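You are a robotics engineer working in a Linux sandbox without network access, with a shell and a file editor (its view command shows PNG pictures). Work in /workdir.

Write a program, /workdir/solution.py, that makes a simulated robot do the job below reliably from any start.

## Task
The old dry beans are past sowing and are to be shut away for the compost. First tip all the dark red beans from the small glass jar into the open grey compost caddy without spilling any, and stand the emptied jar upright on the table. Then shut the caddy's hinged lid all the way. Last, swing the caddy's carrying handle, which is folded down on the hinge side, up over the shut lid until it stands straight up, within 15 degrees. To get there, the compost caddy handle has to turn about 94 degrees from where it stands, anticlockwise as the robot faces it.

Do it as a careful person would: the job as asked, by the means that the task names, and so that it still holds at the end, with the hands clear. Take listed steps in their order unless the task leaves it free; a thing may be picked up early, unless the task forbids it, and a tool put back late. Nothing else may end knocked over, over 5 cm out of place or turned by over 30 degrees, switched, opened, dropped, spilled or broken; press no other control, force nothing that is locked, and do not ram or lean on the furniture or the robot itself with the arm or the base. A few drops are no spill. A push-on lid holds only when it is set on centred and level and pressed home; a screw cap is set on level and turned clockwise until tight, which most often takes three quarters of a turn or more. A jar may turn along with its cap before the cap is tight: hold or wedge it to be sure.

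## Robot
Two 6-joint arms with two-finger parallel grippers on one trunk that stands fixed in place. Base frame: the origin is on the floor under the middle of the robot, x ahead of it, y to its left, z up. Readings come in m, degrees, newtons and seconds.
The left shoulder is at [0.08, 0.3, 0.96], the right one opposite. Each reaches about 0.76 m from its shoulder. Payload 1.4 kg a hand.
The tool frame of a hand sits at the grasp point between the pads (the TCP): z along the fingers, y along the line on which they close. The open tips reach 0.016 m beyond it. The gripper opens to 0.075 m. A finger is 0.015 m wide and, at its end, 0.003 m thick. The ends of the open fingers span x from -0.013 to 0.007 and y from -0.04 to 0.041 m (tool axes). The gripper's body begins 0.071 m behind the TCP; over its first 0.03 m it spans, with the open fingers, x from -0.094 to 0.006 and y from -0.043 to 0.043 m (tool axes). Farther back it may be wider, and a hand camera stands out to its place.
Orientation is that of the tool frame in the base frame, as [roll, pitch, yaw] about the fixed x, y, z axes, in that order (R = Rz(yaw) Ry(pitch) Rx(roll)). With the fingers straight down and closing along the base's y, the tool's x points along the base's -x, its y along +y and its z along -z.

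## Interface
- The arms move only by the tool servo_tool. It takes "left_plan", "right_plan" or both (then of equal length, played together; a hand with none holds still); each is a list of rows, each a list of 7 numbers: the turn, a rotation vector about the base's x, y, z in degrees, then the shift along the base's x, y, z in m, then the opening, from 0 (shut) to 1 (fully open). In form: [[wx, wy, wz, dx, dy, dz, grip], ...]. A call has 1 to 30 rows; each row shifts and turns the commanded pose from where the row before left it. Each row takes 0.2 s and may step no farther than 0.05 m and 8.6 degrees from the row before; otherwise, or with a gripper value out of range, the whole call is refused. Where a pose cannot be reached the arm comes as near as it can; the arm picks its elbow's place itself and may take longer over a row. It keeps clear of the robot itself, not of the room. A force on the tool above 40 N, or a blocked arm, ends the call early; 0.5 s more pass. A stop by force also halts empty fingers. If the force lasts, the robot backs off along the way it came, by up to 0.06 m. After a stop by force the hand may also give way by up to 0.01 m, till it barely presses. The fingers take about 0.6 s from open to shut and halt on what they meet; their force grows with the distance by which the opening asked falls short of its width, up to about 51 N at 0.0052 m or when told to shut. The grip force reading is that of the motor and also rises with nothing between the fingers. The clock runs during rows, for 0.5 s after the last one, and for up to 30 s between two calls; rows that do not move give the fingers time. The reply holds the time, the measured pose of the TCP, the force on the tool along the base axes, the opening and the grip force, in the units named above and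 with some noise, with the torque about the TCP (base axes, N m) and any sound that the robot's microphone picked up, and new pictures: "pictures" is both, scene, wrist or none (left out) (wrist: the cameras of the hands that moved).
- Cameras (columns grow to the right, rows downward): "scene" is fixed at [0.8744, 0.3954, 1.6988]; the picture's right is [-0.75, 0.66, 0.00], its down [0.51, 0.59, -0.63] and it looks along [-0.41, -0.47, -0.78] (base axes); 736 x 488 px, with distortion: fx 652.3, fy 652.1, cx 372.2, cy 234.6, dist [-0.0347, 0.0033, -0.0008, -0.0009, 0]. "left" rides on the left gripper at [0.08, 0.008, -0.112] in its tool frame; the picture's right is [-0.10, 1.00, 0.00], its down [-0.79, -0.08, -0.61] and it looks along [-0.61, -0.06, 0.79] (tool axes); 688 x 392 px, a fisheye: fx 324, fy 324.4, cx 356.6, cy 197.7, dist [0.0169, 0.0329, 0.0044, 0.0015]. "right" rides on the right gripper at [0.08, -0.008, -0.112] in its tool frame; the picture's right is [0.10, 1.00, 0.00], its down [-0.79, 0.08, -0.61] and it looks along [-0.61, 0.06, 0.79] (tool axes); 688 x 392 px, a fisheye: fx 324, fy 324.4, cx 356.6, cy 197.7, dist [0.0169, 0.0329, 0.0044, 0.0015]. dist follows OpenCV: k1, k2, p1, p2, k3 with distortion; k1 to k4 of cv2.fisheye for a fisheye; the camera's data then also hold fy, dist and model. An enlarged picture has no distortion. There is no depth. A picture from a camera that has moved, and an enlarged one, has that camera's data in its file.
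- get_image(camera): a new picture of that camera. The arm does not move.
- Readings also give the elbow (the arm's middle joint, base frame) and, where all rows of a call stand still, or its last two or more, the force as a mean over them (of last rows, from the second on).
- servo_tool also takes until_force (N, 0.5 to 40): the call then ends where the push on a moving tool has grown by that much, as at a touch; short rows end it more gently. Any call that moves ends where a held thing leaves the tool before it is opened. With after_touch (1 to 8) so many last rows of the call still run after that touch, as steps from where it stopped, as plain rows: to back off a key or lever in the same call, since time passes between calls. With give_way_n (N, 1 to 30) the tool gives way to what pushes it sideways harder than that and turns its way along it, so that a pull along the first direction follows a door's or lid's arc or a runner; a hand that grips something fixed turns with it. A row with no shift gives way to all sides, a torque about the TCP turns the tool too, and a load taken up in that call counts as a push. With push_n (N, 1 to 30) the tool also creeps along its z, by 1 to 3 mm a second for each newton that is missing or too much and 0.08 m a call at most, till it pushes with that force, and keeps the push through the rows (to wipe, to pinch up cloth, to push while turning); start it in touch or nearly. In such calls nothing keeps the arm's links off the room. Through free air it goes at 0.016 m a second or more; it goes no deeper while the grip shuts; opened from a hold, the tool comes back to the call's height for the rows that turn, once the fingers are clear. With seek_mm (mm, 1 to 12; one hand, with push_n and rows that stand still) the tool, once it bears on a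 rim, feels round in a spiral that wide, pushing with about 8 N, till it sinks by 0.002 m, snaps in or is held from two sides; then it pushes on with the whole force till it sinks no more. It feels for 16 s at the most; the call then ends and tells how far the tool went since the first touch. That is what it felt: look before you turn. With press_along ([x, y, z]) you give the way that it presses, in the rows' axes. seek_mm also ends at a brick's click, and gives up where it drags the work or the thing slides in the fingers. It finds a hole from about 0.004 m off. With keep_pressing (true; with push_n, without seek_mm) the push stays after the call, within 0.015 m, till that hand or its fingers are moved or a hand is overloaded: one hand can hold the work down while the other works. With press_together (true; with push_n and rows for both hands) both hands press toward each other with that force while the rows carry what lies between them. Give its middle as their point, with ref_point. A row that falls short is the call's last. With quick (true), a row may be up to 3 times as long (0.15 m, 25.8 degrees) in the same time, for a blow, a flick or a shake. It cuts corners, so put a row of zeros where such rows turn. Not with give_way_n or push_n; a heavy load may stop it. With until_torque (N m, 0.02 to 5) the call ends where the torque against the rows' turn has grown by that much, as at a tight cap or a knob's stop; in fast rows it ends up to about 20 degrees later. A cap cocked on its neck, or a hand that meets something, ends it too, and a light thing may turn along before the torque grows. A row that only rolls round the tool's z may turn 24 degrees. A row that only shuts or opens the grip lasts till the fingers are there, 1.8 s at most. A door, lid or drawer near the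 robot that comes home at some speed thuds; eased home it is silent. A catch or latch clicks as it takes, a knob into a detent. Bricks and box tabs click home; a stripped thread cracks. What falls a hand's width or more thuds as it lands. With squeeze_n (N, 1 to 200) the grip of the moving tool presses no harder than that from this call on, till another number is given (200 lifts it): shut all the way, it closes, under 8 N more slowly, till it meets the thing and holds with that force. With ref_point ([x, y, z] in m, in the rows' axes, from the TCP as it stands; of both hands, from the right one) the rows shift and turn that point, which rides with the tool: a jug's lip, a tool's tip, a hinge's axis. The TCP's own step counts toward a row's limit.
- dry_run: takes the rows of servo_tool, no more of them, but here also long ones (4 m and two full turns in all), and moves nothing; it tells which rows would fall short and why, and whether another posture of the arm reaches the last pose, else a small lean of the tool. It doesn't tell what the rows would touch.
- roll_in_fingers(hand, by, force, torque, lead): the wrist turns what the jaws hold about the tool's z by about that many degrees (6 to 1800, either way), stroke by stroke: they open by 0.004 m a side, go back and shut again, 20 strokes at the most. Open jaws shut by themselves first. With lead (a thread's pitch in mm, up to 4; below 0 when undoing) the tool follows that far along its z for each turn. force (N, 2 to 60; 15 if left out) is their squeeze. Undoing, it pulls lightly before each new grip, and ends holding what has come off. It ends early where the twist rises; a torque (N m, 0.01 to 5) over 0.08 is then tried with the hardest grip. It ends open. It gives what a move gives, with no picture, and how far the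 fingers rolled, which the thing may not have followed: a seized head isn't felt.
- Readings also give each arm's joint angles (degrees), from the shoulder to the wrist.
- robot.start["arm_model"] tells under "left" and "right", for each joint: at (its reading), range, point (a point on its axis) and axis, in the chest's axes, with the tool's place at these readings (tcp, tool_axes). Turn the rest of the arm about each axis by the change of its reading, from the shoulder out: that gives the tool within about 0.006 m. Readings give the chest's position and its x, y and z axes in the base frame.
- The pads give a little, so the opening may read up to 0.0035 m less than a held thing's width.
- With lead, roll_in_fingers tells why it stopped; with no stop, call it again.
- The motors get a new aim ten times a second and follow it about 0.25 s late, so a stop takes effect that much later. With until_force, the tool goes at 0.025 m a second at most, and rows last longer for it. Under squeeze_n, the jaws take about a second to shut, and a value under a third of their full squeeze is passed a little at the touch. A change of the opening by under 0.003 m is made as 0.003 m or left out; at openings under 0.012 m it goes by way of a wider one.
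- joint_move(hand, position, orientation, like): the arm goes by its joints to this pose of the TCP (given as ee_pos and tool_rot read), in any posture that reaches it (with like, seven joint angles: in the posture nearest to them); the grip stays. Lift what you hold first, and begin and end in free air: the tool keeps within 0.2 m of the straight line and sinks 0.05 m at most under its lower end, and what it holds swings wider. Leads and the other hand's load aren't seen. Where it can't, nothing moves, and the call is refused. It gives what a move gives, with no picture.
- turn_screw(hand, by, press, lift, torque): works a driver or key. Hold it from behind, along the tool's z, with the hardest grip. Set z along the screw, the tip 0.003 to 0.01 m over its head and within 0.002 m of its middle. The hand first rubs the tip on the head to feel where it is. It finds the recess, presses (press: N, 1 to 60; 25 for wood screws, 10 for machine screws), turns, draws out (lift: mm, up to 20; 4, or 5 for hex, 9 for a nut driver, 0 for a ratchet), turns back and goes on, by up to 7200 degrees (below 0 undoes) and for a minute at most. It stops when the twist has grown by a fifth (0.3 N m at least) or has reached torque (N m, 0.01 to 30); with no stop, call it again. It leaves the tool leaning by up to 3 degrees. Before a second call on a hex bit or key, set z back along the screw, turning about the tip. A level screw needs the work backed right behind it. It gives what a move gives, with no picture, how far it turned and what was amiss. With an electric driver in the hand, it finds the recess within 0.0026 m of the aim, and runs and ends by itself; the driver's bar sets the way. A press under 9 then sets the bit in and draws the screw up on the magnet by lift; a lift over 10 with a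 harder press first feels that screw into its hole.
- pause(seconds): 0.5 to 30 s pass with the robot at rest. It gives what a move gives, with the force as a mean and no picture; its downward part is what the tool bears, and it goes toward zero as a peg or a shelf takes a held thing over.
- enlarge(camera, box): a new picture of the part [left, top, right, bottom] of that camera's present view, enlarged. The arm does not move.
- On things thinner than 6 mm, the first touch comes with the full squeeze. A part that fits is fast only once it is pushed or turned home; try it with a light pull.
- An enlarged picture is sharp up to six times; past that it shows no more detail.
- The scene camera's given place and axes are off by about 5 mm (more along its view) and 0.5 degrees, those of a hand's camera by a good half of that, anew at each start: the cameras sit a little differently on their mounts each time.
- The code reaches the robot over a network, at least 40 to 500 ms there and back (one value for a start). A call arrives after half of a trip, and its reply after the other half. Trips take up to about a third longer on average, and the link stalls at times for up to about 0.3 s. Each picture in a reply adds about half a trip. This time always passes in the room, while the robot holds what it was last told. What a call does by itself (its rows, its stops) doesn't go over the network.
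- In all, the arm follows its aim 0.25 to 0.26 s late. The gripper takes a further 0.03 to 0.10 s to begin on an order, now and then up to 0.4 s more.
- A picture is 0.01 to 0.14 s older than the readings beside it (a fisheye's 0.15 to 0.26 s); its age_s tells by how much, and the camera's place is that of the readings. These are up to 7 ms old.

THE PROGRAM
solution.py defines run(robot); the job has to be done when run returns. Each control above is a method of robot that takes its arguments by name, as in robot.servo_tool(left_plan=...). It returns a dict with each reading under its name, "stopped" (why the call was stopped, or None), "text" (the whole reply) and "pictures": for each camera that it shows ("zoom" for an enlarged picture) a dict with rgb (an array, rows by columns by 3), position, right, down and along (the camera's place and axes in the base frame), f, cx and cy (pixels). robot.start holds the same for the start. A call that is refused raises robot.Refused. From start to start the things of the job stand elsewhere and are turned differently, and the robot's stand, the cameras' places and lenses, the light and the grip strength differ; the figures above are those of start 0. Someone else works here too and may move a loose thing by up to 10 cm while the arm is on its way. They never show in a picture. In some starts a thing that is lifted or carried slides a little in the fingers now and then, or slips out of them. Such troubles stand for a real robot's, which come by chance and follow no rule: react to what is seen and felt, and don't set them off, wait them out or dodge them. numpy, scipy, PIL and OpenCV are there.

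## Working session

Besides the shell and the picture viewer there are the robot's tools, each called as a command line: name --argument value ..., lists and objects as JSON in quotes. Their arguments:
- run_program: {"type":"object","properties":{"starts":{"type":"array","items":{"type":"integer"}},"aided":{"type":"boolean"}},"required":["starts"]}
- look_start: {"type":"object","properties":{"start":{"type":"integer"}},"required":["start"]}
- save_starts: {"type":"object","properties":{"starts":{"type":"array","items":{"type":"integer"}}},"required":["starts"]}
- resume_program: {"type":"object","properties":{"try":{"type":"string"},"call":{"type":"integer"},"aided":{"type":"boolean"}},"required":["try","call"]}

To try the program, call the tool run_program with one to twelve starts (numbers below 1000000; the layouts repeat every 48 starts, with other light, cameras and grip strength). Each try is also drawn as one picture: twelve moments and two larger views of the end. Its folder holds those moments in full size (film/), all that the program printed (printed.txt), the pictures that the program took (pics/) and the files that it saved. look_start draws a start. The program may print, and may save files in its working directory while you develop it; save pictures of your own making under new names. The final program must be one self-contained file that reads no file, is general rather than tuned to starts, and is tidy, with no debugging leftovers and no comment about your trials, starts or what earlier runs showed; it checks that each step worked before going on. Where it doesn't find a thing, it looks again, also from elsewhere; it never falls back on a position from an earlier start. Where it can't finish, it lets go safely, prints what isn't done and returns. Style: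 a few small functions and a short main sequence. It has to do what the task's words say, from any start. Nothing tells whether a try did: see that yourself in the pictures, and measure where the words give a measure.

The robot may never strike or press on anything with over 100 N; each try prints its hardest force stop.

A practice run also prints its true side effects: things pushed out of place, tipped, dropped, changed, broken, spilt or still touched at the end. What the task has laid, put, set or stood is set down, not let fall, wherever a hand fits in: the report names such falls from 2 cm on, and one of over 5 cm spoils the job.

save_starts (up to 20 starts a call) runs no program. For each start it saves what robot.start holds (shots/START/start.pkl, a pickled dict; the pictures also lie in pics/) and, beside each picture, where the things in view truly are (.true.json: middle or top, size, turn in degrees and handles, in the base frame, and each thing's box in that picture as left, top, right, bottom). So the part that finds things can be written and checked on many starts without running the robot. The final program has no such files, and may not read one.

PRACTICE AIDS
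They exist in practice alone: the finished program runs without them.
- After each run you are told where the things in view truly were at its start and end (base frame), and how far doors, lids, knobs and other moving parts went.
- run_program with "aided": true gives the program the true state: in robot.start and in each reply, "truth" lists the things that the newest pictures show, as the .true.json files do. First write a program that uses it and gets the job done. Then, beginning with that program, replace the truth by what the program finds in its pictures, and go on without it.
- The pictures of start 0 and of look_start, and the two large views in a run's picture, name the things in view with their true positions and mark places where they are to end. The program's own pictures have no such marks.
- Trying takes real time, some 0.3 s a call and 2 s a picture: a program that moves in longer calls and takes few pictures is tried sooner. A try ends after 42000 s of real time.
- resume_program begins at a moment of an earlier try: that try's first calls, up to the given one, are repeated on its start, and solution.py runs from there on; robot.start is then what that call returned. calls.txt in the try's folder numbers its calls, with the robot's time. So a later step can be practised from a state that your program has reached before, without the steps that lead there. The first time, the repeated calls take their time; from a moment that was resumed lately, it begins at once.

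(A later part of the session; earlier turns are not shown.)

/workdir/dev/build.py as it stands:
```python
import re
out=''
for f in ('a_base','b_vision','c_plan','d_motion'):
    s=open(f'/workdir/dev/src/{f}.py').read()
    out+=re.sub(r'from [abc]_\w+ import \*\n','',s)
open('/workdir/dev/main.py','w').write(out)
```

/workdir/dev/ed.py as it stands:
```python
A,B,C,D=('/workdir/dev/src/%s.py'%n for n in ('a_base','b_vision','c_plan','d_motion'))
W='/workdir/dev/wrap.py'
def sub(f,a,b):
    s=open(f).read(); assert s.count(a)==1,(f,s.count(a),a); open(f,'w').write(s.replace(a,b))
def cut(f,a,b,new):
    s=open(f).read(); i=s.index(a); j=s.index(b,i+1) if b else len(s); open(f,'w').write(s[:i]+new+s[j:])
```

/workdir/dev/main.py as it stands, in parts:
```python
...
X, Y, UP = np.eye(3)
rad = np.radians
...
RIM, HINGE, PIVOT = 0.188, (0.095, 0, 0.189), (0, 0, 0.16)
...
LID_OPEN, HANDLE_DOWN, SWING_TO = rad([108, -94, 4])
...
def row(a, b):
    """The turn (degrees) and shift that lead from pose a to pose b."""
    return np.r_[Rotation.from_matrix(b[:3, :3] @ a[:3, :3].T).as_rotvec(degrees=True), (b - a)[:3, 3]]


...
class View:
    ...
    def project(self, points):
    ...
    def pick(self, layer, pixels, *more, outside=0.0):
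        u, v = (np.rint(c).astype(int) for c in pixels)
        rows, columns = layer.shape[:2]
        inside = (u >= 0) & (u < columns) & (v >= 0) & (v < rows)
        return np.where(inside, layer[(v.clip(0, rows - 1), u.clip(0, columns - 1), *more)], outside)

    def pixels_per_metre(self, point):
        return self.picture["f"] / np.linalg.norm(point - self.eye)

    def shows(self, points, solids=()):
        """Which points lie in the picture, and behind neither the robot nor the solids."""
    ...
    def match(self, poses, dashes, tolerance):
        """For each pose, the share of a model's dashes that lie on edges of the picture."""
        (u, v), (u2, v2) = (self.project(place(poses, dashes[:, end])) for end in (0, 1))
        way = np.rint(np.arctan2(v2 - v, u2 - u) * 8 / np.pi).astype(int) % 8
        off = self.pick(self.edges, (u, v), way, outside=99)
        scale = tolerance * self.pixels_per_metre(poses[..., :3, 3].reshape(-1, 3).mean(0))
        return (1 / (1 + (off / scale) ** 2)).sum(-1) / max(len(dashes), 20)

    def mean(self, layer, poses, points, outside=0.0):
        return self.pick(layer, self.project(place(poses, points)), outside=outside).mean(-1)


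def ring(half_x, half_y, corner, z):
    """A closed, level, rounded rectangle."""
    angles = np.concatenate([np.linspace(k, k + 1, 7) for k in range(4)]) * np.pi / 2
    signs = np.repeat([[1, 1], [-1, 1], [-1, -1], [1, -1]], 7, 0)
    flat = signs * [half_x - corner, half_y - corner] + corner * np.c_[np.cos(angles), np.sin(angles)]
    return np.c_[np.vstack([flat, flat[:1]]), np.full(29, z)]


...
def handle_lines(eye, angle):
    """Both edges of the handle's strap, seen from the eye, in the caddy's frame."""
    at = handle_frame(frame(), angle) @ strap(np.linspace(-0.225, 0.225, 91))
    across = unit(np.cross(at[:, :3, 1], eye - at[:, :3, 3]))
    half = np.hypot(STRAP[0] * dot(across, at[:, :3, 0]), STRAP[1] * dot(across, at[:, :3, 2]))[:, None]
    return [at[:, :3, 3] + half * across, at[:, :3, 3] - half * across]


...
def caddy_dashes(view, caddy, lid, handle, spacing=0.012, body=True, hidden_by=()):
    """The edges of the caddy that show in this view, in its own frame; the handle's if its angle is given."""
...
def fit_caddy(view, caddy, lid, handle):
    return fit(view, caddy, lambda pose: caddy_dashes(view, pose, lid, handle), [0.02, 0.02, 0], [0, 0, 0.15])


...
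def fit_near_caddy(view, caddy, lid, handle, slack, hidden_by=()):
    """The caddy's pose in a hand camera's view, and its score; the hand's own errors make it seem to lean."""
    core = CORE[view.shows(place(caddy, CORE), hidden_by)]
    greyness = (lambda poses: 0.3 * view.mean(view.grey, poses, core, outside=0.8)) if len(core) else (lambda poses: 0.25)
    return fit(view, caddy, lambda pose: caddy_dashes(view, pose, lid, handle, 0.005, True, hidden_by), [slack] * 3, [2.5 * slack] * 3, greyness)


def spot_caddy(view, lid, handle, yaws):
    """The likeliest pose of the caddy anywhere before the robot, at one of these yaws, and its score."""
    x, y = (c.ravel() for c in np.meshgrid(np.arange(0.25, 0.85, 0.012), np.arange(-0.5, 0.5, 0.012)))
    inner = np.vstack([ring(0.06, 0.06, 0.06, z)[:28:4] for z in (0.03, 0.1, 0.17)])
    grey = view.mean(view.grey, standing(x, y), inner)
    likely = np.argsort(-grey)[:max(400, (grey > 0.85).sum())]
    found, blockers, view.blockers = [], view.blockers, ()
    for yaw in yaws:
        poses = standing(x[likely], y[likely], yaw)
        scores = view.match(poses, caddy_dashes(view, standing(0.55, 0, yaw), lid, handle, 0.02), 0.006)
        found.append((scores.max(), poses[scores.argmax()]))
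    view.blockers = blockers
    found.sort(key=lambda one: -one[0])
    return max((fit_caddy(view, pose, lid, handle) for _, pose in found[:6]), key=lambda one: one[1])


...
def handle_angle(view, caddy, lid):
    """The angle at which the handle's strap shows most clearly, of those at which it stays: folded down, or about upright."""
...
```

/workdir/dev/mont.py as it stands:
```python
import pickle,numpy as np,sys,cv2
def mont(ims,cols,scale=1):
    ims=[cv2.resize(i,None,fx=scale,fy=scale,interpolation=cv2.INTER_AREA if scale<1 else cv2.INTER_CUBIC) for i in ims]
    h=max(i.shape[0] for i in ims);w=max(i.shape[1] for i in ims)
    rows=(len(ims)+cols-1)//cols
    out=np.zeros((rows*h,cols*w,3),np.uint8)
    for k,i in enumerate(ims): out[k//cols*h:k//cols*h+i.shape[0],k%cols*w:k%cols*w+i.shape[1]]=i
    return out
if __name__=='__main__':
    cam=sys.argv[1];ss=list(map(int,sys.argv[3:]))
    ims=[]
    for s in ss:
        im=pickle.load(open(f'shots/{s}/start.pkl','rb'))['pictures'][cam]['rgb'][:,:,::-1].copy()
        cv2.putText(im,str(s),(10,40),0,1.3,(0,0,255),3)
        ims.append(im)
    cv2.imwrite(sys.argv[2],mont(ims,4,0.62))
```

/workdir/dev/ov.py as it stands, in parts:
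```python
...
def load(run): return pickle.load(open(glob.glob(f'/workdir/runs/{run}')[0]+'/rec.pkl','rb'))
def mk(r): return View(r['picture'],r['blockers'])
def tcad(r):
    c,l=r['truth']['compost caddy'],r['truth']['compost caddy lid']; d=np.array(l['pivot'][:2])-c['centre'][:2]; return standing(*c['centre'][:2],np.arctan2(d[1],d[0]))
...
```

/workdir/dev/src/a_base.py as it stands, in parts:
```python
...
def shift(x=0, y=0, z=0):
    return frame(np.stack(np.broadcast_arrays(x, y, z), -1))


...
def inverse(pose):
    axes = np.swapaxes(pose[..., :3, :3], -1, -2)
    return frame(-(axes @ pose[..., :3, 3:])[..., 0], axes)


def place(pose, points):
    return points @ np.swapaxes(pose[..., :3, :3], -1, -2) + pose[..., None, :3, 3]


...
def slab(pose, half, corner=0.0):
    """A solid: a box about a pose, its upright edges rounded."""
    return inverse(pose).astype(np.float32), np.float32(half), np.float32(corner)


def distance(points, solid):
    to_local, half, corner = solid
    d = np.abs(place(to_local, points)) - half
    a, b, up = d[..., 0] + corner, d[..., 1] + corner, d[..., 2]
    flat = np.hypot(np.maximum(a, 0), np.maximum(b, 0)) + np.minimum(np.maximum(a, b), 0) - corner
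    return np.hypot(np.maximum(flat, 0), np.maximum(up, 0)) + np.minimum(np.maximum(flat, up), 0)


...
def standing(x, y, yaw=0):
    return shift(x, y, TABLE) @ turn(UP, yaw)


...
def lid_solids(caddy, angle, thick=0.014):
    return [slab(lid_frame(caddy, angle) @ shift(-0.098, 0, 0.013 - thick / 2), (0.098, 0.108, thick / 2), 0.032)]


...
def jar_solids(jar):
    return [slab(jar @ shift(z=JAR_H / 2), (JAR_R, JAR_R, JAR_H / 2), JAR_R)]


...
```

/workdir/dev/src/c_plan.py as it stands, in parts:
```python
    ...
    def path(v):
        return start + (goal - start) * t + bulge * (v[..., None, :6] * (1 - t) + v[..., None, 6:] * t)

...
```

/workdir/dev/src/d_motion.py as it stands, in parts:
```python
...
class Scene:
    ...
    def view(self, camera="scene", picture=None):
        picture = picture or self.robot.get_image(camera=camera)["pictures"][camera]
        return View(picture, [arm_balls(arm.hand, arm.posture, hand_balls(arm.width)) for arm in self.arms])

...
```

View /workdir/dev/v.png

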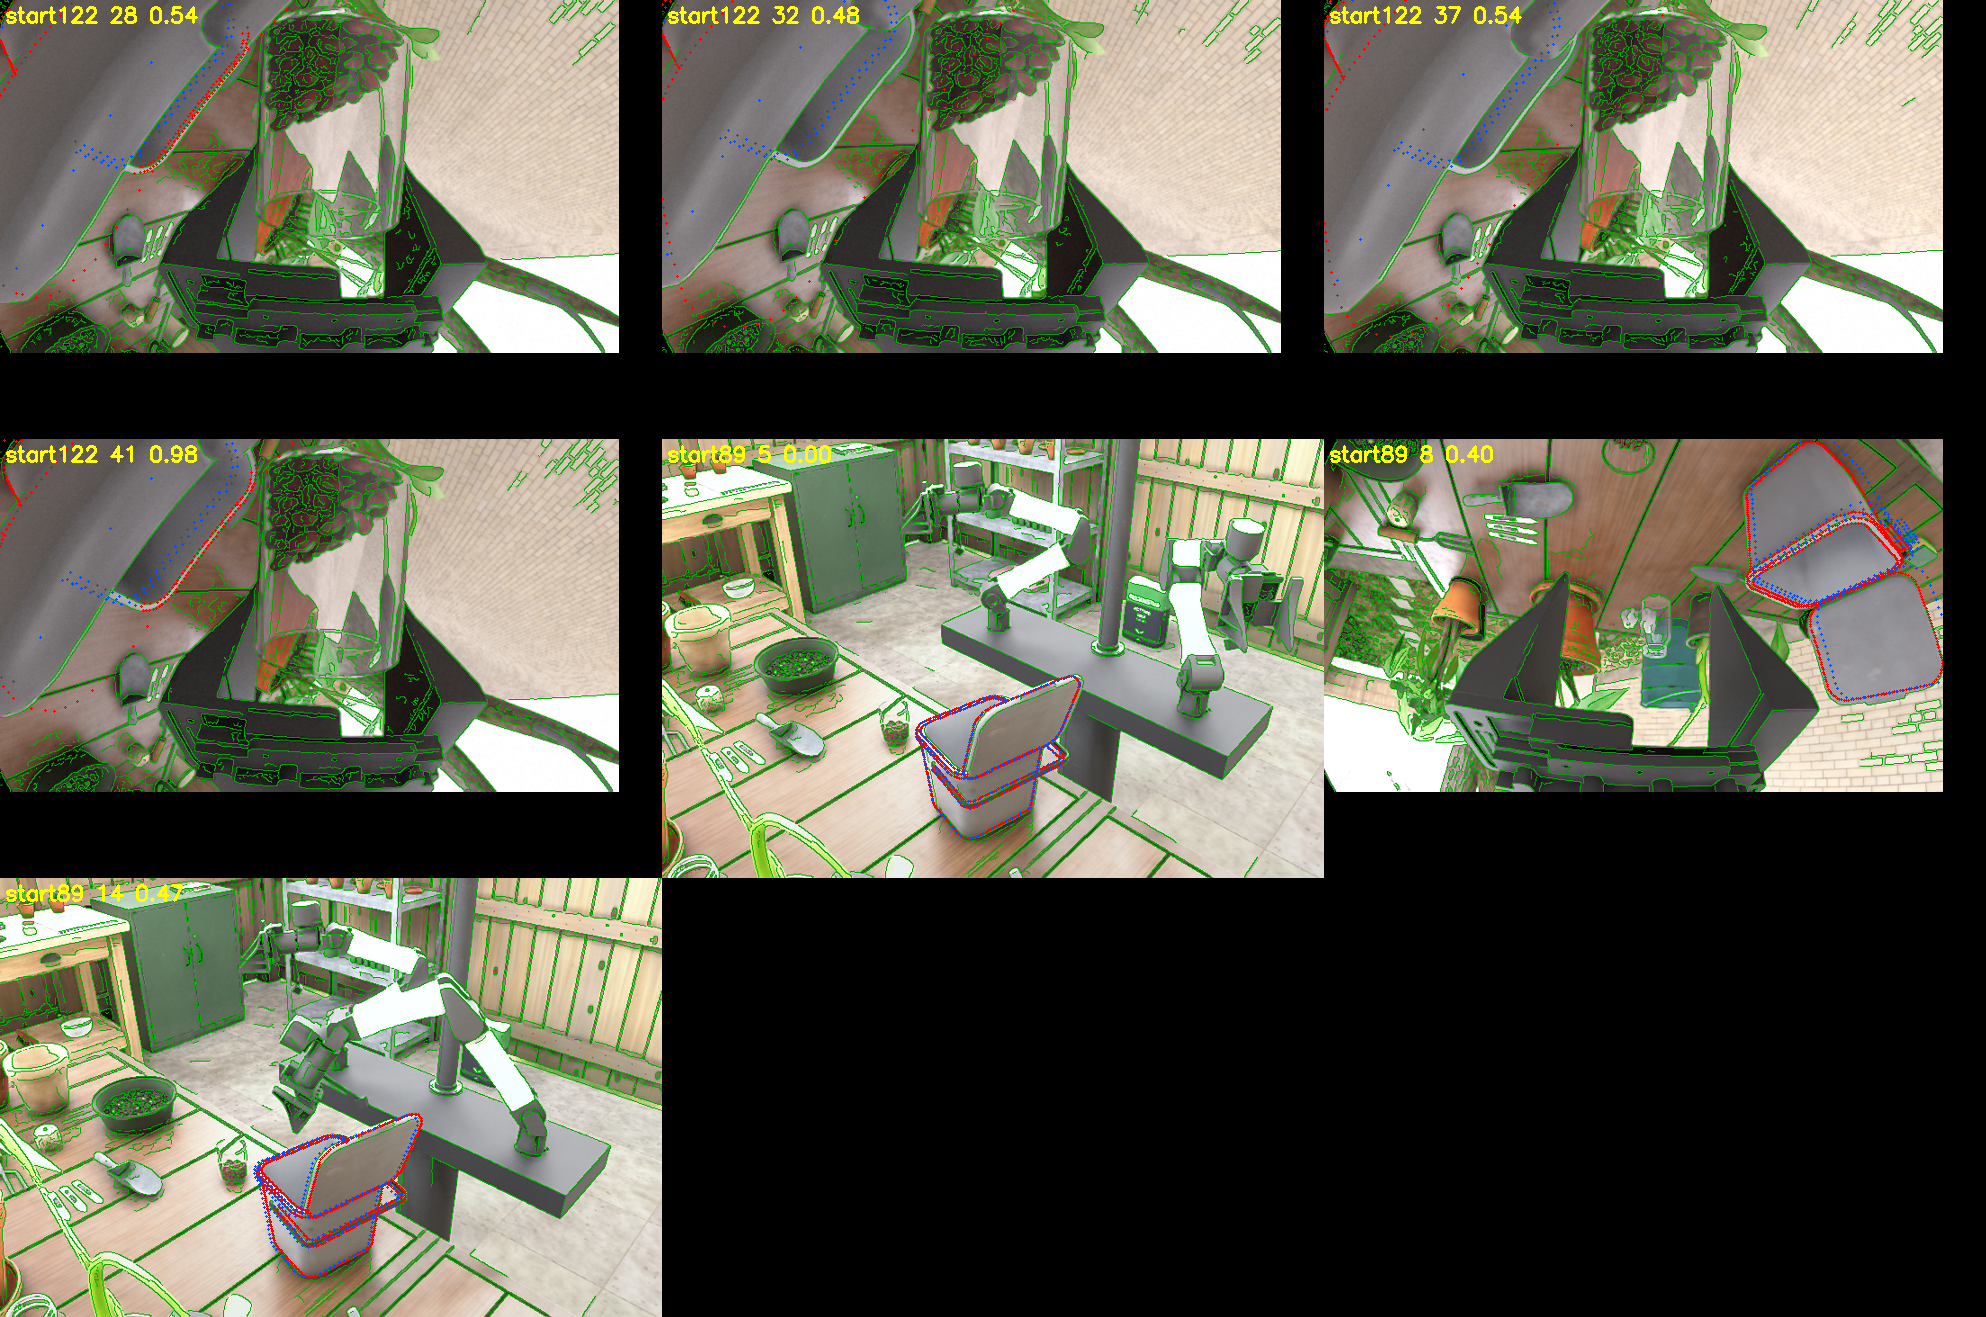

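```bash
cd /workdir/dev; cat > e22.py <<'EOF'
from ov import *
R={r['n']:r for r in load('030_start89')}; r=R[5]; v=mk(r); t=tcad(r)
x, y = (c.ravel() for c in np.meshgrid(np.arange(0.25, 0.85, 0.012), np.arange(-0.5, 0.5, 0.012)))
inner = np.vstack([ring(0.06, 0.06, 0.06, z)[:28:4] for z in (0.03, 0.1, 0.17)])
g=v.mean(v.grey,standing(x,y),inner); gt=v.mean(v.grey,t,inner); print('grey true',gt,'rank',(g>gt).sum(),'>.85',(g>.85).sum(),len(g))
rgb=r['picture']['rgb'].astype(float); w=np.log((rgb[...,:2].max(2)+10)/(rgb[...,2]+10)); print('pct',(np.percentile(w,[2,10,25,50])*100),'caddy',v.pick(w,v.project(place(t,inner)))*100)
cv2.imwrite('v.png',np.hstack([r['picture']['rgb'][...,::-1],np.dstack([v.grey*255]*3).astype(np.uint8)]))
R={r['n']:r for r in load('030_start122')}
for n in (28,32,37,41):
    r=R[n]; v=mk(r); t=tcad(r); hid=jar_solids(r['held'])
    for k in range(2):
        p=r['caddy']
        for i in range(3):
            p,s=fit_near_caddy(v,p,r['lid'],r['handle'],.03 if i==0 else .012,hid); print('%.2f'%s,(place(p,RIM*UP[None])-place(t,RIM*UP[None]))[0]*1e3,end=' ')
        print(n,'cam-lid %.0f'%(distance(v.eye[None],lid_solids(p,LID_OPEN)[0])[0]*1e3))
EOF
OMP_NUM_THREADS=1 python e22.py; grep plan_pour /workdir/runs/030_start122/log.txt
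```

```text
grey true 0.46212146 rank 1923 >.85 845 4200
pct [-3.6 -1.6  5.6 14.1] caddy [15.3 18.4 15.4 19.   0.6 -0.5 12.9 15.7 16.8 20.1  0.5 -4.3 -1.7 14.3 19.4 19.7 19.1 -2.1 -2.7 -4.2 17.5]
0.49 [24.1 -3.9 16.4] 0.51 [27.1 -6.2  8.7] 0.52 [27.3 -6.5  8.7] 28 cam-lid 58
0.52 [21.2 -4.3 19.2] 0.59 [20.4 -3.3 20.3] 0.59 [20.8 -4.2 20.3] 28 cam-lid 45
0.46 [19.5  5.6 23.7] 0.49 [19.4  5.9 26. ] 0.50 [19.4  5.7 26.4] 32 cam-lid 46
0.56 [14.1  5.3 21.6] 0.76 [11.1  6.  27.5] 0.76 [11.   6.1 28.9] 32 cam-lid 30
0.45 [24.4 -0.5 20.8] 0.48 [24.4 -0.1 20.6] 0.48 [24.4  0.8 20.8] 37 cam-lid 56
0.49 [23.5 -1.1 12.5] 0.57 [21.2 -1.8 13.9] 0.58 [22.1 -2.  13.9] 37 cam-lid 49
0.52 [19.7 -0.1 17.4] 0.57 [20.1 -1.9 15.3] 0.82 [15.9 -0.9 16.4] 41 cam-lid 44
0.51 [18.4  3.4 25.4] 0.55 [20.2  0.8 18.3] 0.56 [19.4 -0.7 20. ] 41 cam-lid 44
 49.7 plan_pour 2.6 to 123 side [-72. -72. -55. -44. -46.] gap 35
 75.8 plan_pour 2.6 to 123 side [-72. -72. -56. -44. -47.] gap 36
 99.2 plan_pour 2.6 to 122 side [-72. -72. -55. -44. -48.] gap 35
124.3 plan_pour 2.6 to 122 side [-72. -71. -54. -44. -48.] gap 35
```

View /workdir/dev/v.png

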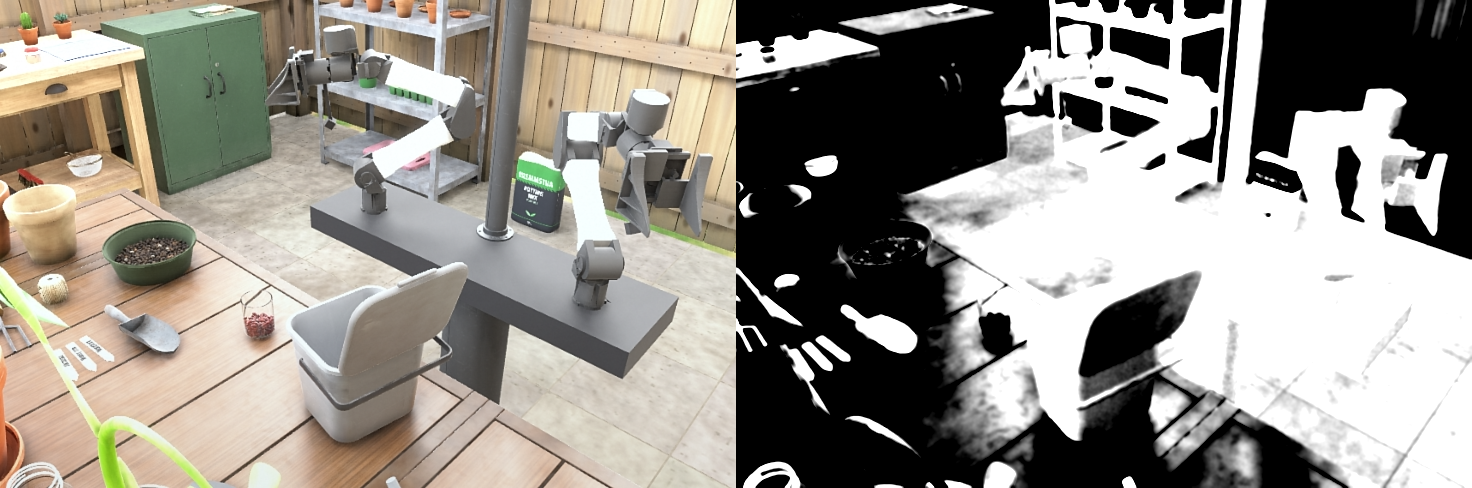

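```bash
cd /workdir/dev; cat > /tmp/p.py <<'EOF'
from ed import *
cut(B,"    x, y = (c.ravel() for c in np.meshgrid(np.arange(0.25","    view.blockers = blockers\n",'''    x, y = (c.ravel() for c in np.meshgrid(np.arange(0.3, 0.85, 0.012), np.arange(-0.4, 0.45, 0.012)))
    found, blockers, view.blockers = [], view.blockers, ()
    for yaw in yaws:
        poses = standing(x, y, yaw)
        scores = view.match(poses, caddy_dashes(view, standing(0.55, 0, yaw), lid, handle, 0.025), 0.006)
        found.append((scores.max(), poses[scores.argmax()]))
''')
EOF
PYTHONPATH=. python /tmp/p.py; python build.py; python - <<'EOF'
import pickle,numpy as np
L=pickle.load(open('/workdir/dev/layouts.pkl','rb')); c=np.array([L[k]['caddy'] for k in range(48)]); print(c.min(0),c.max(0))
EOF
cat > e23.py <<'EOF'
from ov import *
import time
part=int(sys.argv[1]); out=[]
for d in sorted(glob.glob('/workdir/runs/02[6-9]_*')+glob.glob('/workdir/runs/030_*'))[part::2]:
    R=load(d.split('/')[-1]); Rs=[r for r in R if r['camera']=='scene' and r['picture'].get('dist') is not None]
    for r in Rs[:2]:
        v=mk(r); t0=time.time(); p,s=spot_caddy(v,LID_OPEN,HANDLE_DOWN,rad(np.arange(0,360,10))); e=row(tcad(r),p)
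        bad=np.linalg.norm(e[3:])>.035 or abs(e[2])>6; out.append(s)
        if bad or s<.4: print(d[-12:],r['n'],'%.2f'%s,e[2:5]*[1,1e3,1e3],'BAD'*int(bad),'%.1fs'%(time.time()-t0),flush=True)
print(len(out),np.percentile(out,[0,10,50])*100,'%.1fs'%(time.time()-t0))
EOF
export OMP_NUM_THREADS=1; (python e23.py 0 > /tmp/a.txt &  python e23.py 1 > /tmp/b.txt; wait); cat /tmp/a.txt /tmp/b.txt
```

```text
[ 0.402      -0.238      -1.53588974] [0.653      0.184      4.59021593]
60 [40.9 42.6 52.7] 3.8s
60 [41.  48.5 56.4] 4.2s
```

```bash
cd /workdir/dev; cat > e24.py <<'EOF'
"""handle evidence variants on all zoom views"""
from ov import *
import os
ANG=rad(np.r_[-94:-82:1.5, -30:31:1.5, 83.5:95:1.5])
def stations(v,c,a):
    eye=place(inverse(c),v.eye[None])[0]; A,B=handle_lines(eye,a); mid=place(c,(A+B)/2)
    hid=[slab(c@shift(z=.09),(.075,.088,.09),.028),slab(c@shift(z=.14),(.083,.096,.04),.03),slab(c@shift(z=.19),(.097,.11,.013),.036)]
    ok=v.shows(mid,hid)[:-1]&v.shows(place(c,A),hid)[:-1]&v.shows(place(c,B),hid)[:-1]
    offs=[]
    for L in (A,B):
        u,w=v.project(place(c,L)); way=np.rint(np.arctan2(np.diff(w),np.diff(u))*8/np.pi).astype(int)%8
        offs.append(v.pick(v.edges,(u[:-1],w[:-1]),way,outside=99)/v.pixels_per_metre(c[:3,3]))
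    lid=np.median(v.pick(v.light,v.project(place(c,ring(.05,.06,.03,.2)))))
    px=v.project(mid[:-1])
    return np.c_[offs[0],offs[1],lid-v.pick(v.light,px),v.pick(v.grey,px)][ok]
D=[]
for d in sorted(glob.glob('/workdir/runs/02[0-9]_*')+glob.glob('/workdir/runs/030_*'))[int(sys.argv[1])::2]:
    if not os.path.exists(d+'/rec.pkl'): continue
    last=None
    for r in load(d.split('/')[-1]):
        if r['step']=='raise_handle' and r['camera']=='scene' and r['picture'].get('dist') is None and r.get('fits') and 'compost caddy handle' in r['truth']:
            true=r['truth']['compost caddy handle']['now']
            if last==-94 and true==-94: continue
            last=true
            v=mk(r); c=fit_caddy(v,r['caddy'],0,None)[0]
            D.append((d[-12:],r['n'],true,np.degrees(handle_angle(v,c,0)),[stations(v,c,a) for a in ANG]))
pickle.dump(D,open('/tmp/h%s.pkl'%sys.argv[1],'wb')); print(len(D))
EOF
export OMP_NUM_THREADS=1; (python e24.py 0 &  python e24.py 1; wait)
cat > e25.py <<'EOF'
import pickle,numpy as np
D=pickle.load(open('/tmp/h0.pkl','rb'))+pickle.load(open('/tmp/h1.pkl','rb')); ANG=np.r_[-94:-82:1.5, -30:31:1.5, 83.5:95:1.5]
sc=lambda d,t:1/(1+(d/t)**2)
def test(name,f):
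    mar=[];err=[];bad=[]
    for d,n,true,old,S in D:
        e=np.array([f(s) if len(s) else 0 for s in S]); a=ANG[e.argmax()] if name!='old' else old; near=np.abs(ANG-true)<(13 if abs(true)>60 else 5)
        if not near.any(): continue
        m=e[near].max()-e[~near].max(); mc=e[near].max()-e[np.abs(ANG-true)>35].max(); mar.append((m,mc))
        if abs(a-true)>(13 if abs(true)>60 else 4): bad.append((d,n,true,a))
        elif abs(true)<60: err.append(a-true)
    mar=np.array(mar); print(name,len(mar),'bad',[(d[-11:].replace('start',''),n,t,round(float(a))) for d,n,t,a in bad],'sd %.2f'%np.std(err),'margin',np.percentile(mar[:,0],[0,1,5,50]).round(1),np.percentile(mar[:,1],[0,1,5,50]).round(1))
test('old',lambda s:0)
for t in (.0015,.0025):
  for c in (.15,.3):
    test('max t%g c%g'%(t,c),lambda s:(sc(s[:,:2].max(1),t)-c).sum())
    test(' +dark',lambda s:(sc(s[:,:2].max(1),t)*(s[:,2]>.2)-c).sum())
    test(' +dark+grey',lambda s:(sc(s[:,:2].max(1),t)*(s[:,2]>.2)*s[:,3]-c).sum())
    test(' mean dark grey',lambda s:(sc(s[:,:2],t).mean(1)*(s[:,2]>.2)*s[:,3]-c).sum())
EOF
python e25.py
```

```text
108
126
old 234 bad [('020_25', 139, -5.7, -12), ('020_25', 157, 94.0, -94), ('024_43', 100, -5.7, 6), ('024_43', 104, -11.6, 10), ('024_43', 107, -23.1, 20), ('024_43', 114, -94.0, 94), ('024_43', 134, -8.8, 9), ('024_25', 122, -9.0, 9), ('024_25', 129, -6.1, 6), ('029_79', 118, -0.6, -9), ('030_94', 76, -94.0, -4)] sd 0.86 margin [0. 0. 0. 0.] [0. 0. 0. 0.]
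max t0.0015 c0.15 234 bad [('020_25', 139, -5.7, -26), ('020_25', 157, 94.0, -94), ('024_43', 100, -5.7, 6), ('024_43', 104, -11.6, 10), ('024_43', 107, -23.1, 22), ('024_43', 114, -94.0, 94), ('024_43', 134, -8.8, 9), ('025_34', 27, -94.0, -20), ('025_47', 28, -94.0, -28), ('029_84', 71, -94.0, -15), ('030_95', 79, -94.0, -27), ('024_25', 122, -9.0, 9), ('024_25', 129, -6.1, 6), ('026_61', 76, -94.0, -30), ('029_79', 118, -0.6, -9), ('029_85', 74, -94.0, -15), ('030_94', 76, -94.0, -22)] sd 0.87 margin [-34.9 -34.4  -2.4  17.8] [-27.9 -14.   -1.8  24.2]
 +dark 234 bad [('020_25', 139, -5.7, -26), ('020_25', 157, 94.0, -94), ('024_43', 100, -5.7, 6), ('024_43', 104, -11.6, 10), ('024_43', 107, -23.1, 22), ('024_43', 114, -94.0, 94), ('024_43', 134, -8.8, 9), ('025_34', 27, -94.0, -20), ('025_47', 28, -94.0, -28), ('029_84', 71, -94.0, -15), ('024_25', 122, -9.0, 9), ('024_25', 129, -6.1, 6), ('026_61', 76, -94.0, -30), ('029_79', 118, -0.6, -9), ('029_85', 74, -94.0, -15), ('030_94', 76, -94.0, -22)] sd 0.88 margin [-35.1 -34.7  -2.2  21. ] [-28.  -14.1  -1.4  24.2]
 +dark+grey 234 bad [('020_25', 139, -5.7, -26), ('020_25', 157, 94.0, -94), ('024_43', 100, -5.7, 6), ('024_43', 104, -11.6, 10), ('024_43', 107, -23.1, 22), ('024_43', 114, -94.0, 94), ('024_43', 134, -8.8, 9), ('025_47', 28, -94.0, -30), ('026_57', 103, -94.0, 94), ('030_95', 79, -94.0, -27), ('024_25', 122, -9.0, 9), ('024_25', 129, -6.1, 6), ('026_61', 76, -94.0, -30)] sd 0.88 margin [-35.4 -34.8  -1.   23.1] [-29.  -15.6   1.1  25.1]
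 mean dark grey 234 bad [('020_25', 139, -5.7, -14), ('020_25', 157, 94.0, -94), ('024_43', 100, -5.7, 6), ('024_43', 104, -11.6, 10), ('024_43', 107, -23.1, 22), ('024_43', 114, -94.0, 94), ('024_43', 134, -8.8, 9), ('025_47', 28, -94.0, -30), ('030_95', 79, -94.0, -27), ('024_25', 122, -9.0, 9), ('024_25', 129, -6.1, 6), ('026_61', 76, -94.0, -30), ('30_122', 84, -94.0, -6), ('030_94', 76, -94.0, -4)] sd 0.92 margin [-43.8 -40.5  -2.7  27.9] [-43.8 -17.7   0.1  31.6]
max t0.0015 c0.3 234 bad [('020_25', 139, -5.7, -26), ('020_25', 157, 94.0, -94), ('024_43', 100, -5.7, 6), ('024_43', 104, -11.6, 10), ('024_43', 107, -23.1, 22), ('024_43', 114, -94.0, 94), ('024_43', 134, -8.8, 9), ('025_47', 28, -94.0, -28), ('027_60', 79, -94.0, 92), ('029_88', 100, -94.0, 94), ('024_25', 122, -9.0, 9), ('024_25', 129, -6.1, 6), ('029_79', 118, -0.6, -9)] sd 0.87 margin [-37.9 -34.5  -0.4  17.1] [-28.5 -20.2   1.9  18.2]
 +dark 234 bad [('020_25', 139, -5.7, -26), ('020_25', 157, 94.0, -94), ('024_43', 100, -5.7, 6), ('024_43', 104, -11.6, 10), ('024_43', 107, -23.1, 22), ('024_43', 114, -94.0, 94), ('024_43', 134, -8.8, 9), ('025_47', 28, -94.0, -28), ('027_60', 79, -94.0, 92), ('029_88', 100, -94.0, 92), ('024_25', 122, -9.0, 9), ('024_25', 129, -6.1, 6), ('029_79', 118, -0.6, -9)] sd 0.88 margin [-38.1 -34.9  -0.5  17.6] [-28.6 -20.3   1.9  18.4]
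 +dark+grey 234 bad [('020_25', 139, -5.7, -26), ('020_25', 157, 94.0, -94), ('024_43', 100, -5.7, 6), ('024_43', 104, -11.6, 10), ('024_43', 107, -23.1, 22), ('024_43', 114, -94.0, 94), ('024_43', 134, -8.8, 9), ('025_47', 28, -94.0, -30), ('026_57', 103, -94.0, 94), ('027_60', 79, -94.0, 92), ('029_88', 100, -94.0, 92), ('024_25', 122, -9.0, 9), ('024_25', 129, -6.1, 6)] sd 0.88 margin [-38.2 -35.1  -1.   19.4] [-28.6 -21.1  -0.6  19.5]
 mean dark grey 234 bad [('020_25', 139, -5.7, -14), ('020_25', 157, 94.0, -94), ('024_43', 100, -5.7, 6), ('024_43', 104, -11.6, 10), ('024_43', 107, -23.1, 22), ('024_43', 114, -94.0, 94), ('024_43', 134, -8.8, 9), ('025_47', 28, -94.0, -30), ('026_57', 103, -94.0, 94), ('024_25', 122, -9.0, 9), ('024_25', 129, -6.1, 6), ('026_61', 76, -94.0, -30)] sd 0.92 margin [-43.9 -39.4  -0.1  24.7] [-36.1 -23.    4.7  25.2]
max t0.0025 c0.15 234 bad [('020_25', 157, 94.0, -94), ('024_43', 100, -5.7, 6), ('024_43', 104, -11.6, 10), ('024_43', 107, -23.1, 22), ('024_43', 114, -94.0, 94), ('024_43', 134, -8.8, 9), ('025_34', 27, -94.0, -20), ('025_47', 28, -94.0, -28), ('029_84', 71, -94.0, -15), ('024_25', 122, -9.0, 9), ('024_25', 129, -6.1, 6), ('026_54', 103, -94.0, 2), ('026_61', 76, -94.0, -30), ('029_79', 118, -0.6, -9), ('029_83', 74, -94.0, -27), ('029_85', 74, -94.0, -14), ('30_122', 84, -94.0, -10), ('030_94', 76, -94.0, -22)] sd 0.88 margin [-46.3 -42.2  -6.   23.9] [-39.1 -18.8  -5.   33.6]
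 +dark 234 bad [('020_25', 157, 94.0, -94), ('024_43', 100, -5.7, 6), ('024_43', 104, -11.6, 10), ('024_43', 107, -23.1, 22), ('024_43', 114, -94.0, 94), ('024_43', 134, -8.8, 9), ('025_34', 27, -94.0, -20), ('025_47', 28, -94.0, -28), ('029_84', 71, -94.0, -14), ('024_25', 122, -9.0, 9), ('024_25', 129, -6.1, 6), ('026_54', 103, -94.0, 2), ('026_61', 76, -94.0, -30), ('029_79', 118, -0.6, -9), ('029_85', 74, -94.0, -15), ('30_122', 84, -94.0, -6), ('030_94', 76, -94.0, -22)] sd 0.88 margin [-46.6 -43.4  -5.1  27.2] [-39.2 -18.8  -5.1  34. ]
 +dark+grey 234 bad [('020_25', 157, 94.0, -94), ('024_43', 100, -5.7, 6), ('024_43', 104, -11.6, 10), ('024_43', 107, -23.1, 22), ('024_43', 114, -94.0, 94), ('024_43', 134, -8.8, 9), ('025_47', 28, -94.0, -30), ('026_57', 103, -94.0, 94), ('030_95', 79, -94.0, -27), ('024_25', 122, -9.0, 9), ('024_25', 129, -6.1, 6), ('026_61', 76, -94.0, -30), ('30_122', 84, -94.0, -6), ('030_94', 76, -94.0, -3)] sd 0.88 margin [-47.2 -43.9  -2.   31.6] [-41.6 -21.8  -1.5  37.1]
 mean dark grey 234 bad [('020_25', 139, -5.7, -14), ('020_25', 157, 94.0, -94), ('024_43', 100, -5.7, 6), ('024_43', 104, -11.6, 10), ('024_43', 107, -23.1, 22), ('024_43', 114, -94.0, 94), ('024_43', 134, -8.8, 9), ('025_34', 27, -94.0, -16), ('025_47', 28, -94.0, -30), ('027_64', 92, -94.0, -18), ('024_25', 122, -9.0, 9), ('024_25', 129, -6.1, 6), ('026_61', 76, -94.0, -30), ('027_71', 75, -94.0, -16), ('30_122', 84, -94.0, -6), ('030_94', 76, -94.0, -3)] sd 0.90 margin [-52.9 -47.3  -4.4  34.3] [-52.9 -22.4  -2.   42.3]
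max t0.0025 c0.3 234 bad [('020_25', 157, 94.0, -94), ('024_43', 100, -5.7, 6), ('024_43', 104, -11.6, 10), ('024_43', 107, -23.1, 22), ('024_43', 114, -94.0, 94), ('024_43', 134, -8.8, 9), ('025_47', 28, -94.0, -28), ('024_25', 122, -9.0, 9), ('024_25', 129, -6.1, 6), ('029_79', 118, -0.6, -9), ('030_94', 76, -94.0, -22)] sd 0.88 margin [-47.7 -43.8   1.1  23.4] [-39.3 -24.4   1.7  28.2]
 +dark 234 bad [('020_25', 157, 94.0, -94), ('024_43', 100, -5.7, 6), ('024_43', 104, -11.6, 10), ('024_43', 107, -23.1, 22), ('024_43', 114, -94.0, 94), ('024_43', 134, -8.8, 9), ('025_47', 28, -94.0, -28), ('024_25', 122, -9.0, 9), ('024_25', 129, -6.1, 6), ('029_79', 118, -0.6, -9), ('030_94', 76, -94.0, -22)] sd 0.88 margin [-47.9 -44.7   1.6  26.1] [-39.4 -24.5   3.   27.9]
 +dark+grey 234 bad [('020_25', 139, -5.7, -14), ('020_25', 157, 94.0, -94), ('024_43', 100, -5.7, 6), ('024_43', 104, -11.6, 10), ('024_43', 107, -23.1, 22), ('024_43', 114, -94.0, 94), ('024_43', 134, -8.8, 9), ('025_47', 28, -94.0, -30), ('026_57', 103, -94.0, 94), ('024_25', 122, -9.0, 9), ('024_25', 129, -6.1, 6), ('026_61', 76, -94.0, -30)] sd 0.89 margin [-48.6 -44.9   1.7  29.3] [-39.6 -26.8   5.2  30.4]
 mean dark grey 234 bad [('020_25', 139, -5.7, -14), ('020_25', 157, 94.0, -94), ('024_43', 100, -5.7, 6), ('024_43', 104, -11.6, 10), ('024_43', 107, -23.1, 22), ('024_43', 114, -94.0, 94), ('024_43', 134, -8.8, 9), ('025_47', 28, -94.0, -30), ('026_57', 103, -94.0, 94), ('024_25', 122, -9.0, 9), ('024_25', 129, -6.1, 6), ('026_61', 76, -94.0, -30)] sd 0.90 margin [-53.5 -47.4   0.2  32.6] [-45.7 -25.7   2.3  36.3]
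```

```bash
cd /workdir/dev; cat > e25.py <<'EOF'
import pickle,numpy as np
np.set_printoptions(precision=2,suppress=True,linewidth=200)
D=pickle.load(open('/tmp/h0.pkl','rb'))+pickle.load(open('/tmp/h1.pkl','rb')); ANG=np.r_[-94:-82:1.5, -30:31:1.5, 83.5:95:1.5]
D=[d for d in D if not any(k in d[0] for k in ('020_start25','024_start43','024_start25'))]
sc=lambda d,t:1/(1+(d/t)**2); up=np.abs(ANG)<60
def test(name,f):
    T=[];F=[];P=[];bad=[];N=[]
    for d,n,true,old,S in D:
        e=np.array([f(s).sum()/max(len(s),30) for s in S])
        if abs(true)<31:
            T.append(e[up].max()); a=ANG[up][e[up].argmax()]
            if abs(a-true)>3: bad.append((d[-11:].replace('start',''),true,float(a)))
        elif true<-80: F.append(e[up].max()); P.append(e[ANG>60].max()); N.append(e[ANG<-60].max())
    print(name,len(T),len(F),'true',np.sort(T)[:5],'false',np.sort(F)[-5:],'+94',np.sort(P)[-3:],'-94',np.percentile(N,[0,10,50]),bad)
for t in (.0015,.002,.003):
    test('max %g'%t,lambda s:sc(s[:,:2].max(1),t))
    test(' grey',lambda s:sc(s[:,:2].max(1),t)*s[:,3])
    test(' dark+grey',lambda s:sc(s[:,:2].max(1),t)*(s[:,2]>.2)*s[:,3])
    test(' mean dark grey',lambda s:sc(s[:,:2],t).mean(1)*(s[:,2]>.2)*s[:,3])
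EOF
python e25.py
```

```text
max 0.0015 151 67 true [0.28 0.28 0.32 0.32 0.33] false [0.22 0.23 0.27 0.28 0.28] +94 [0.19 0.2  0.2 ] -94 [0.04 0.15 0.3 ] [('020_30', -0.4, 3.0), ('029_79', -0.6, -9.0)]
 grey 151 67 true [0.28 0.28 0.29 0.31 0.32] false [0.14 0.15 0.16 0.19 0.23] +94 [0.03 0.09 0.1 ] -94 [0.03 0.12 0.3 ] [('020_30', -0.4, 3.0)]
 dark+grey 151 67 true [0.24 0.28 0.28 0.29 0.31] false [0.13 0.15 0.16 0.19 0.23] +94 [0.03 0.09 0.1 ] -94 [0.03 0.12 0.3 ] [('020_30', -0.4, 3.0)]
 mean dark grey 151 67 true [0.27 0.35 0.36 0.37 0.4 ] false [0.22 0.23 0.25 0.28 0.32] +94 [0.09 0.13 0.14] -94 [0.06 0.16 0.43] [('020_30', -0.4, 3.0)]
max 0.002 151 67 true [0.37 0.38 0.4  0.41 0.41] false [0.28 0.3  0.33 0.34 0.35] +94 [0.26 0.26 0.26] -94 [0.05 0.23 0.39] [('020_30', -0.4, 3.0), ('029_79', -0.6, -9.0)]
 grey 151 67 true [0.37 0.37 0.38 0.4  0.41] false [0.18 0.2  0.23 0.23 0.3 ] +94 [0.05 0.12 0.12] -94 [0.04 0.16 0.39] [('020_30', -0.4, 3.0)]
 dark+grey 151 67 true [0.31 0.37 0.37 0.38 0.4 ] false [0.17 0.2  0.22 0.23 0.29] +94 [0.04 0.12 0.12] -94 [0.04 0.16 0.39] [('020_30', -0.4, 3.0)]
 mean dark grey 151 67 true [0.35 0.44 0.46 0.46 0.47] false [0.26 0.26 0.29 0.35 0.37] +94 [0.1  0.15 0.16] -94 [0.08 0.2  0.52] [('020_30', -0.4, 3.0)]
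max 0.003 151 67 true [0.5  0.53 0.54 0.54 0.54] false [0.38 0.41 0.41 0.41 0.46] +94 [0.35 0.36 0.36] -94 [0.09 0.37 0.54] [('020_30', -0.4, 3.0), ('029_79', -0.6, -9.0)]
 grey 151 67 true [0.49 0.5  0.52 0.53 0.54] false [0.26 0.27 0.29 0.34 0.39] +94 [0.09 0.16 0.17] -94 [0.07 0.2  0.54] [('020_30', -0.4, 3.0)]
 dark+grey 151 67 true [0.44 0.49 0.5  0.5  0.52] false [0.23 0.26 0.27 0.33 0.38] +94 [0.08 0.16 0.16] -94 [0.06 0.2  0.52] [('020_30', -0.4, 3.0)]
 mean dark grey 151 67 true [0.48 0.56 0.56 0.57 0.58] false [0.29 0.32 0.35 0.45 0.45] +94 [0.14 0.19 0.2 ] -94 [0.1  0.23 0.64] [('020_30', -0.4, 3.0)]
```

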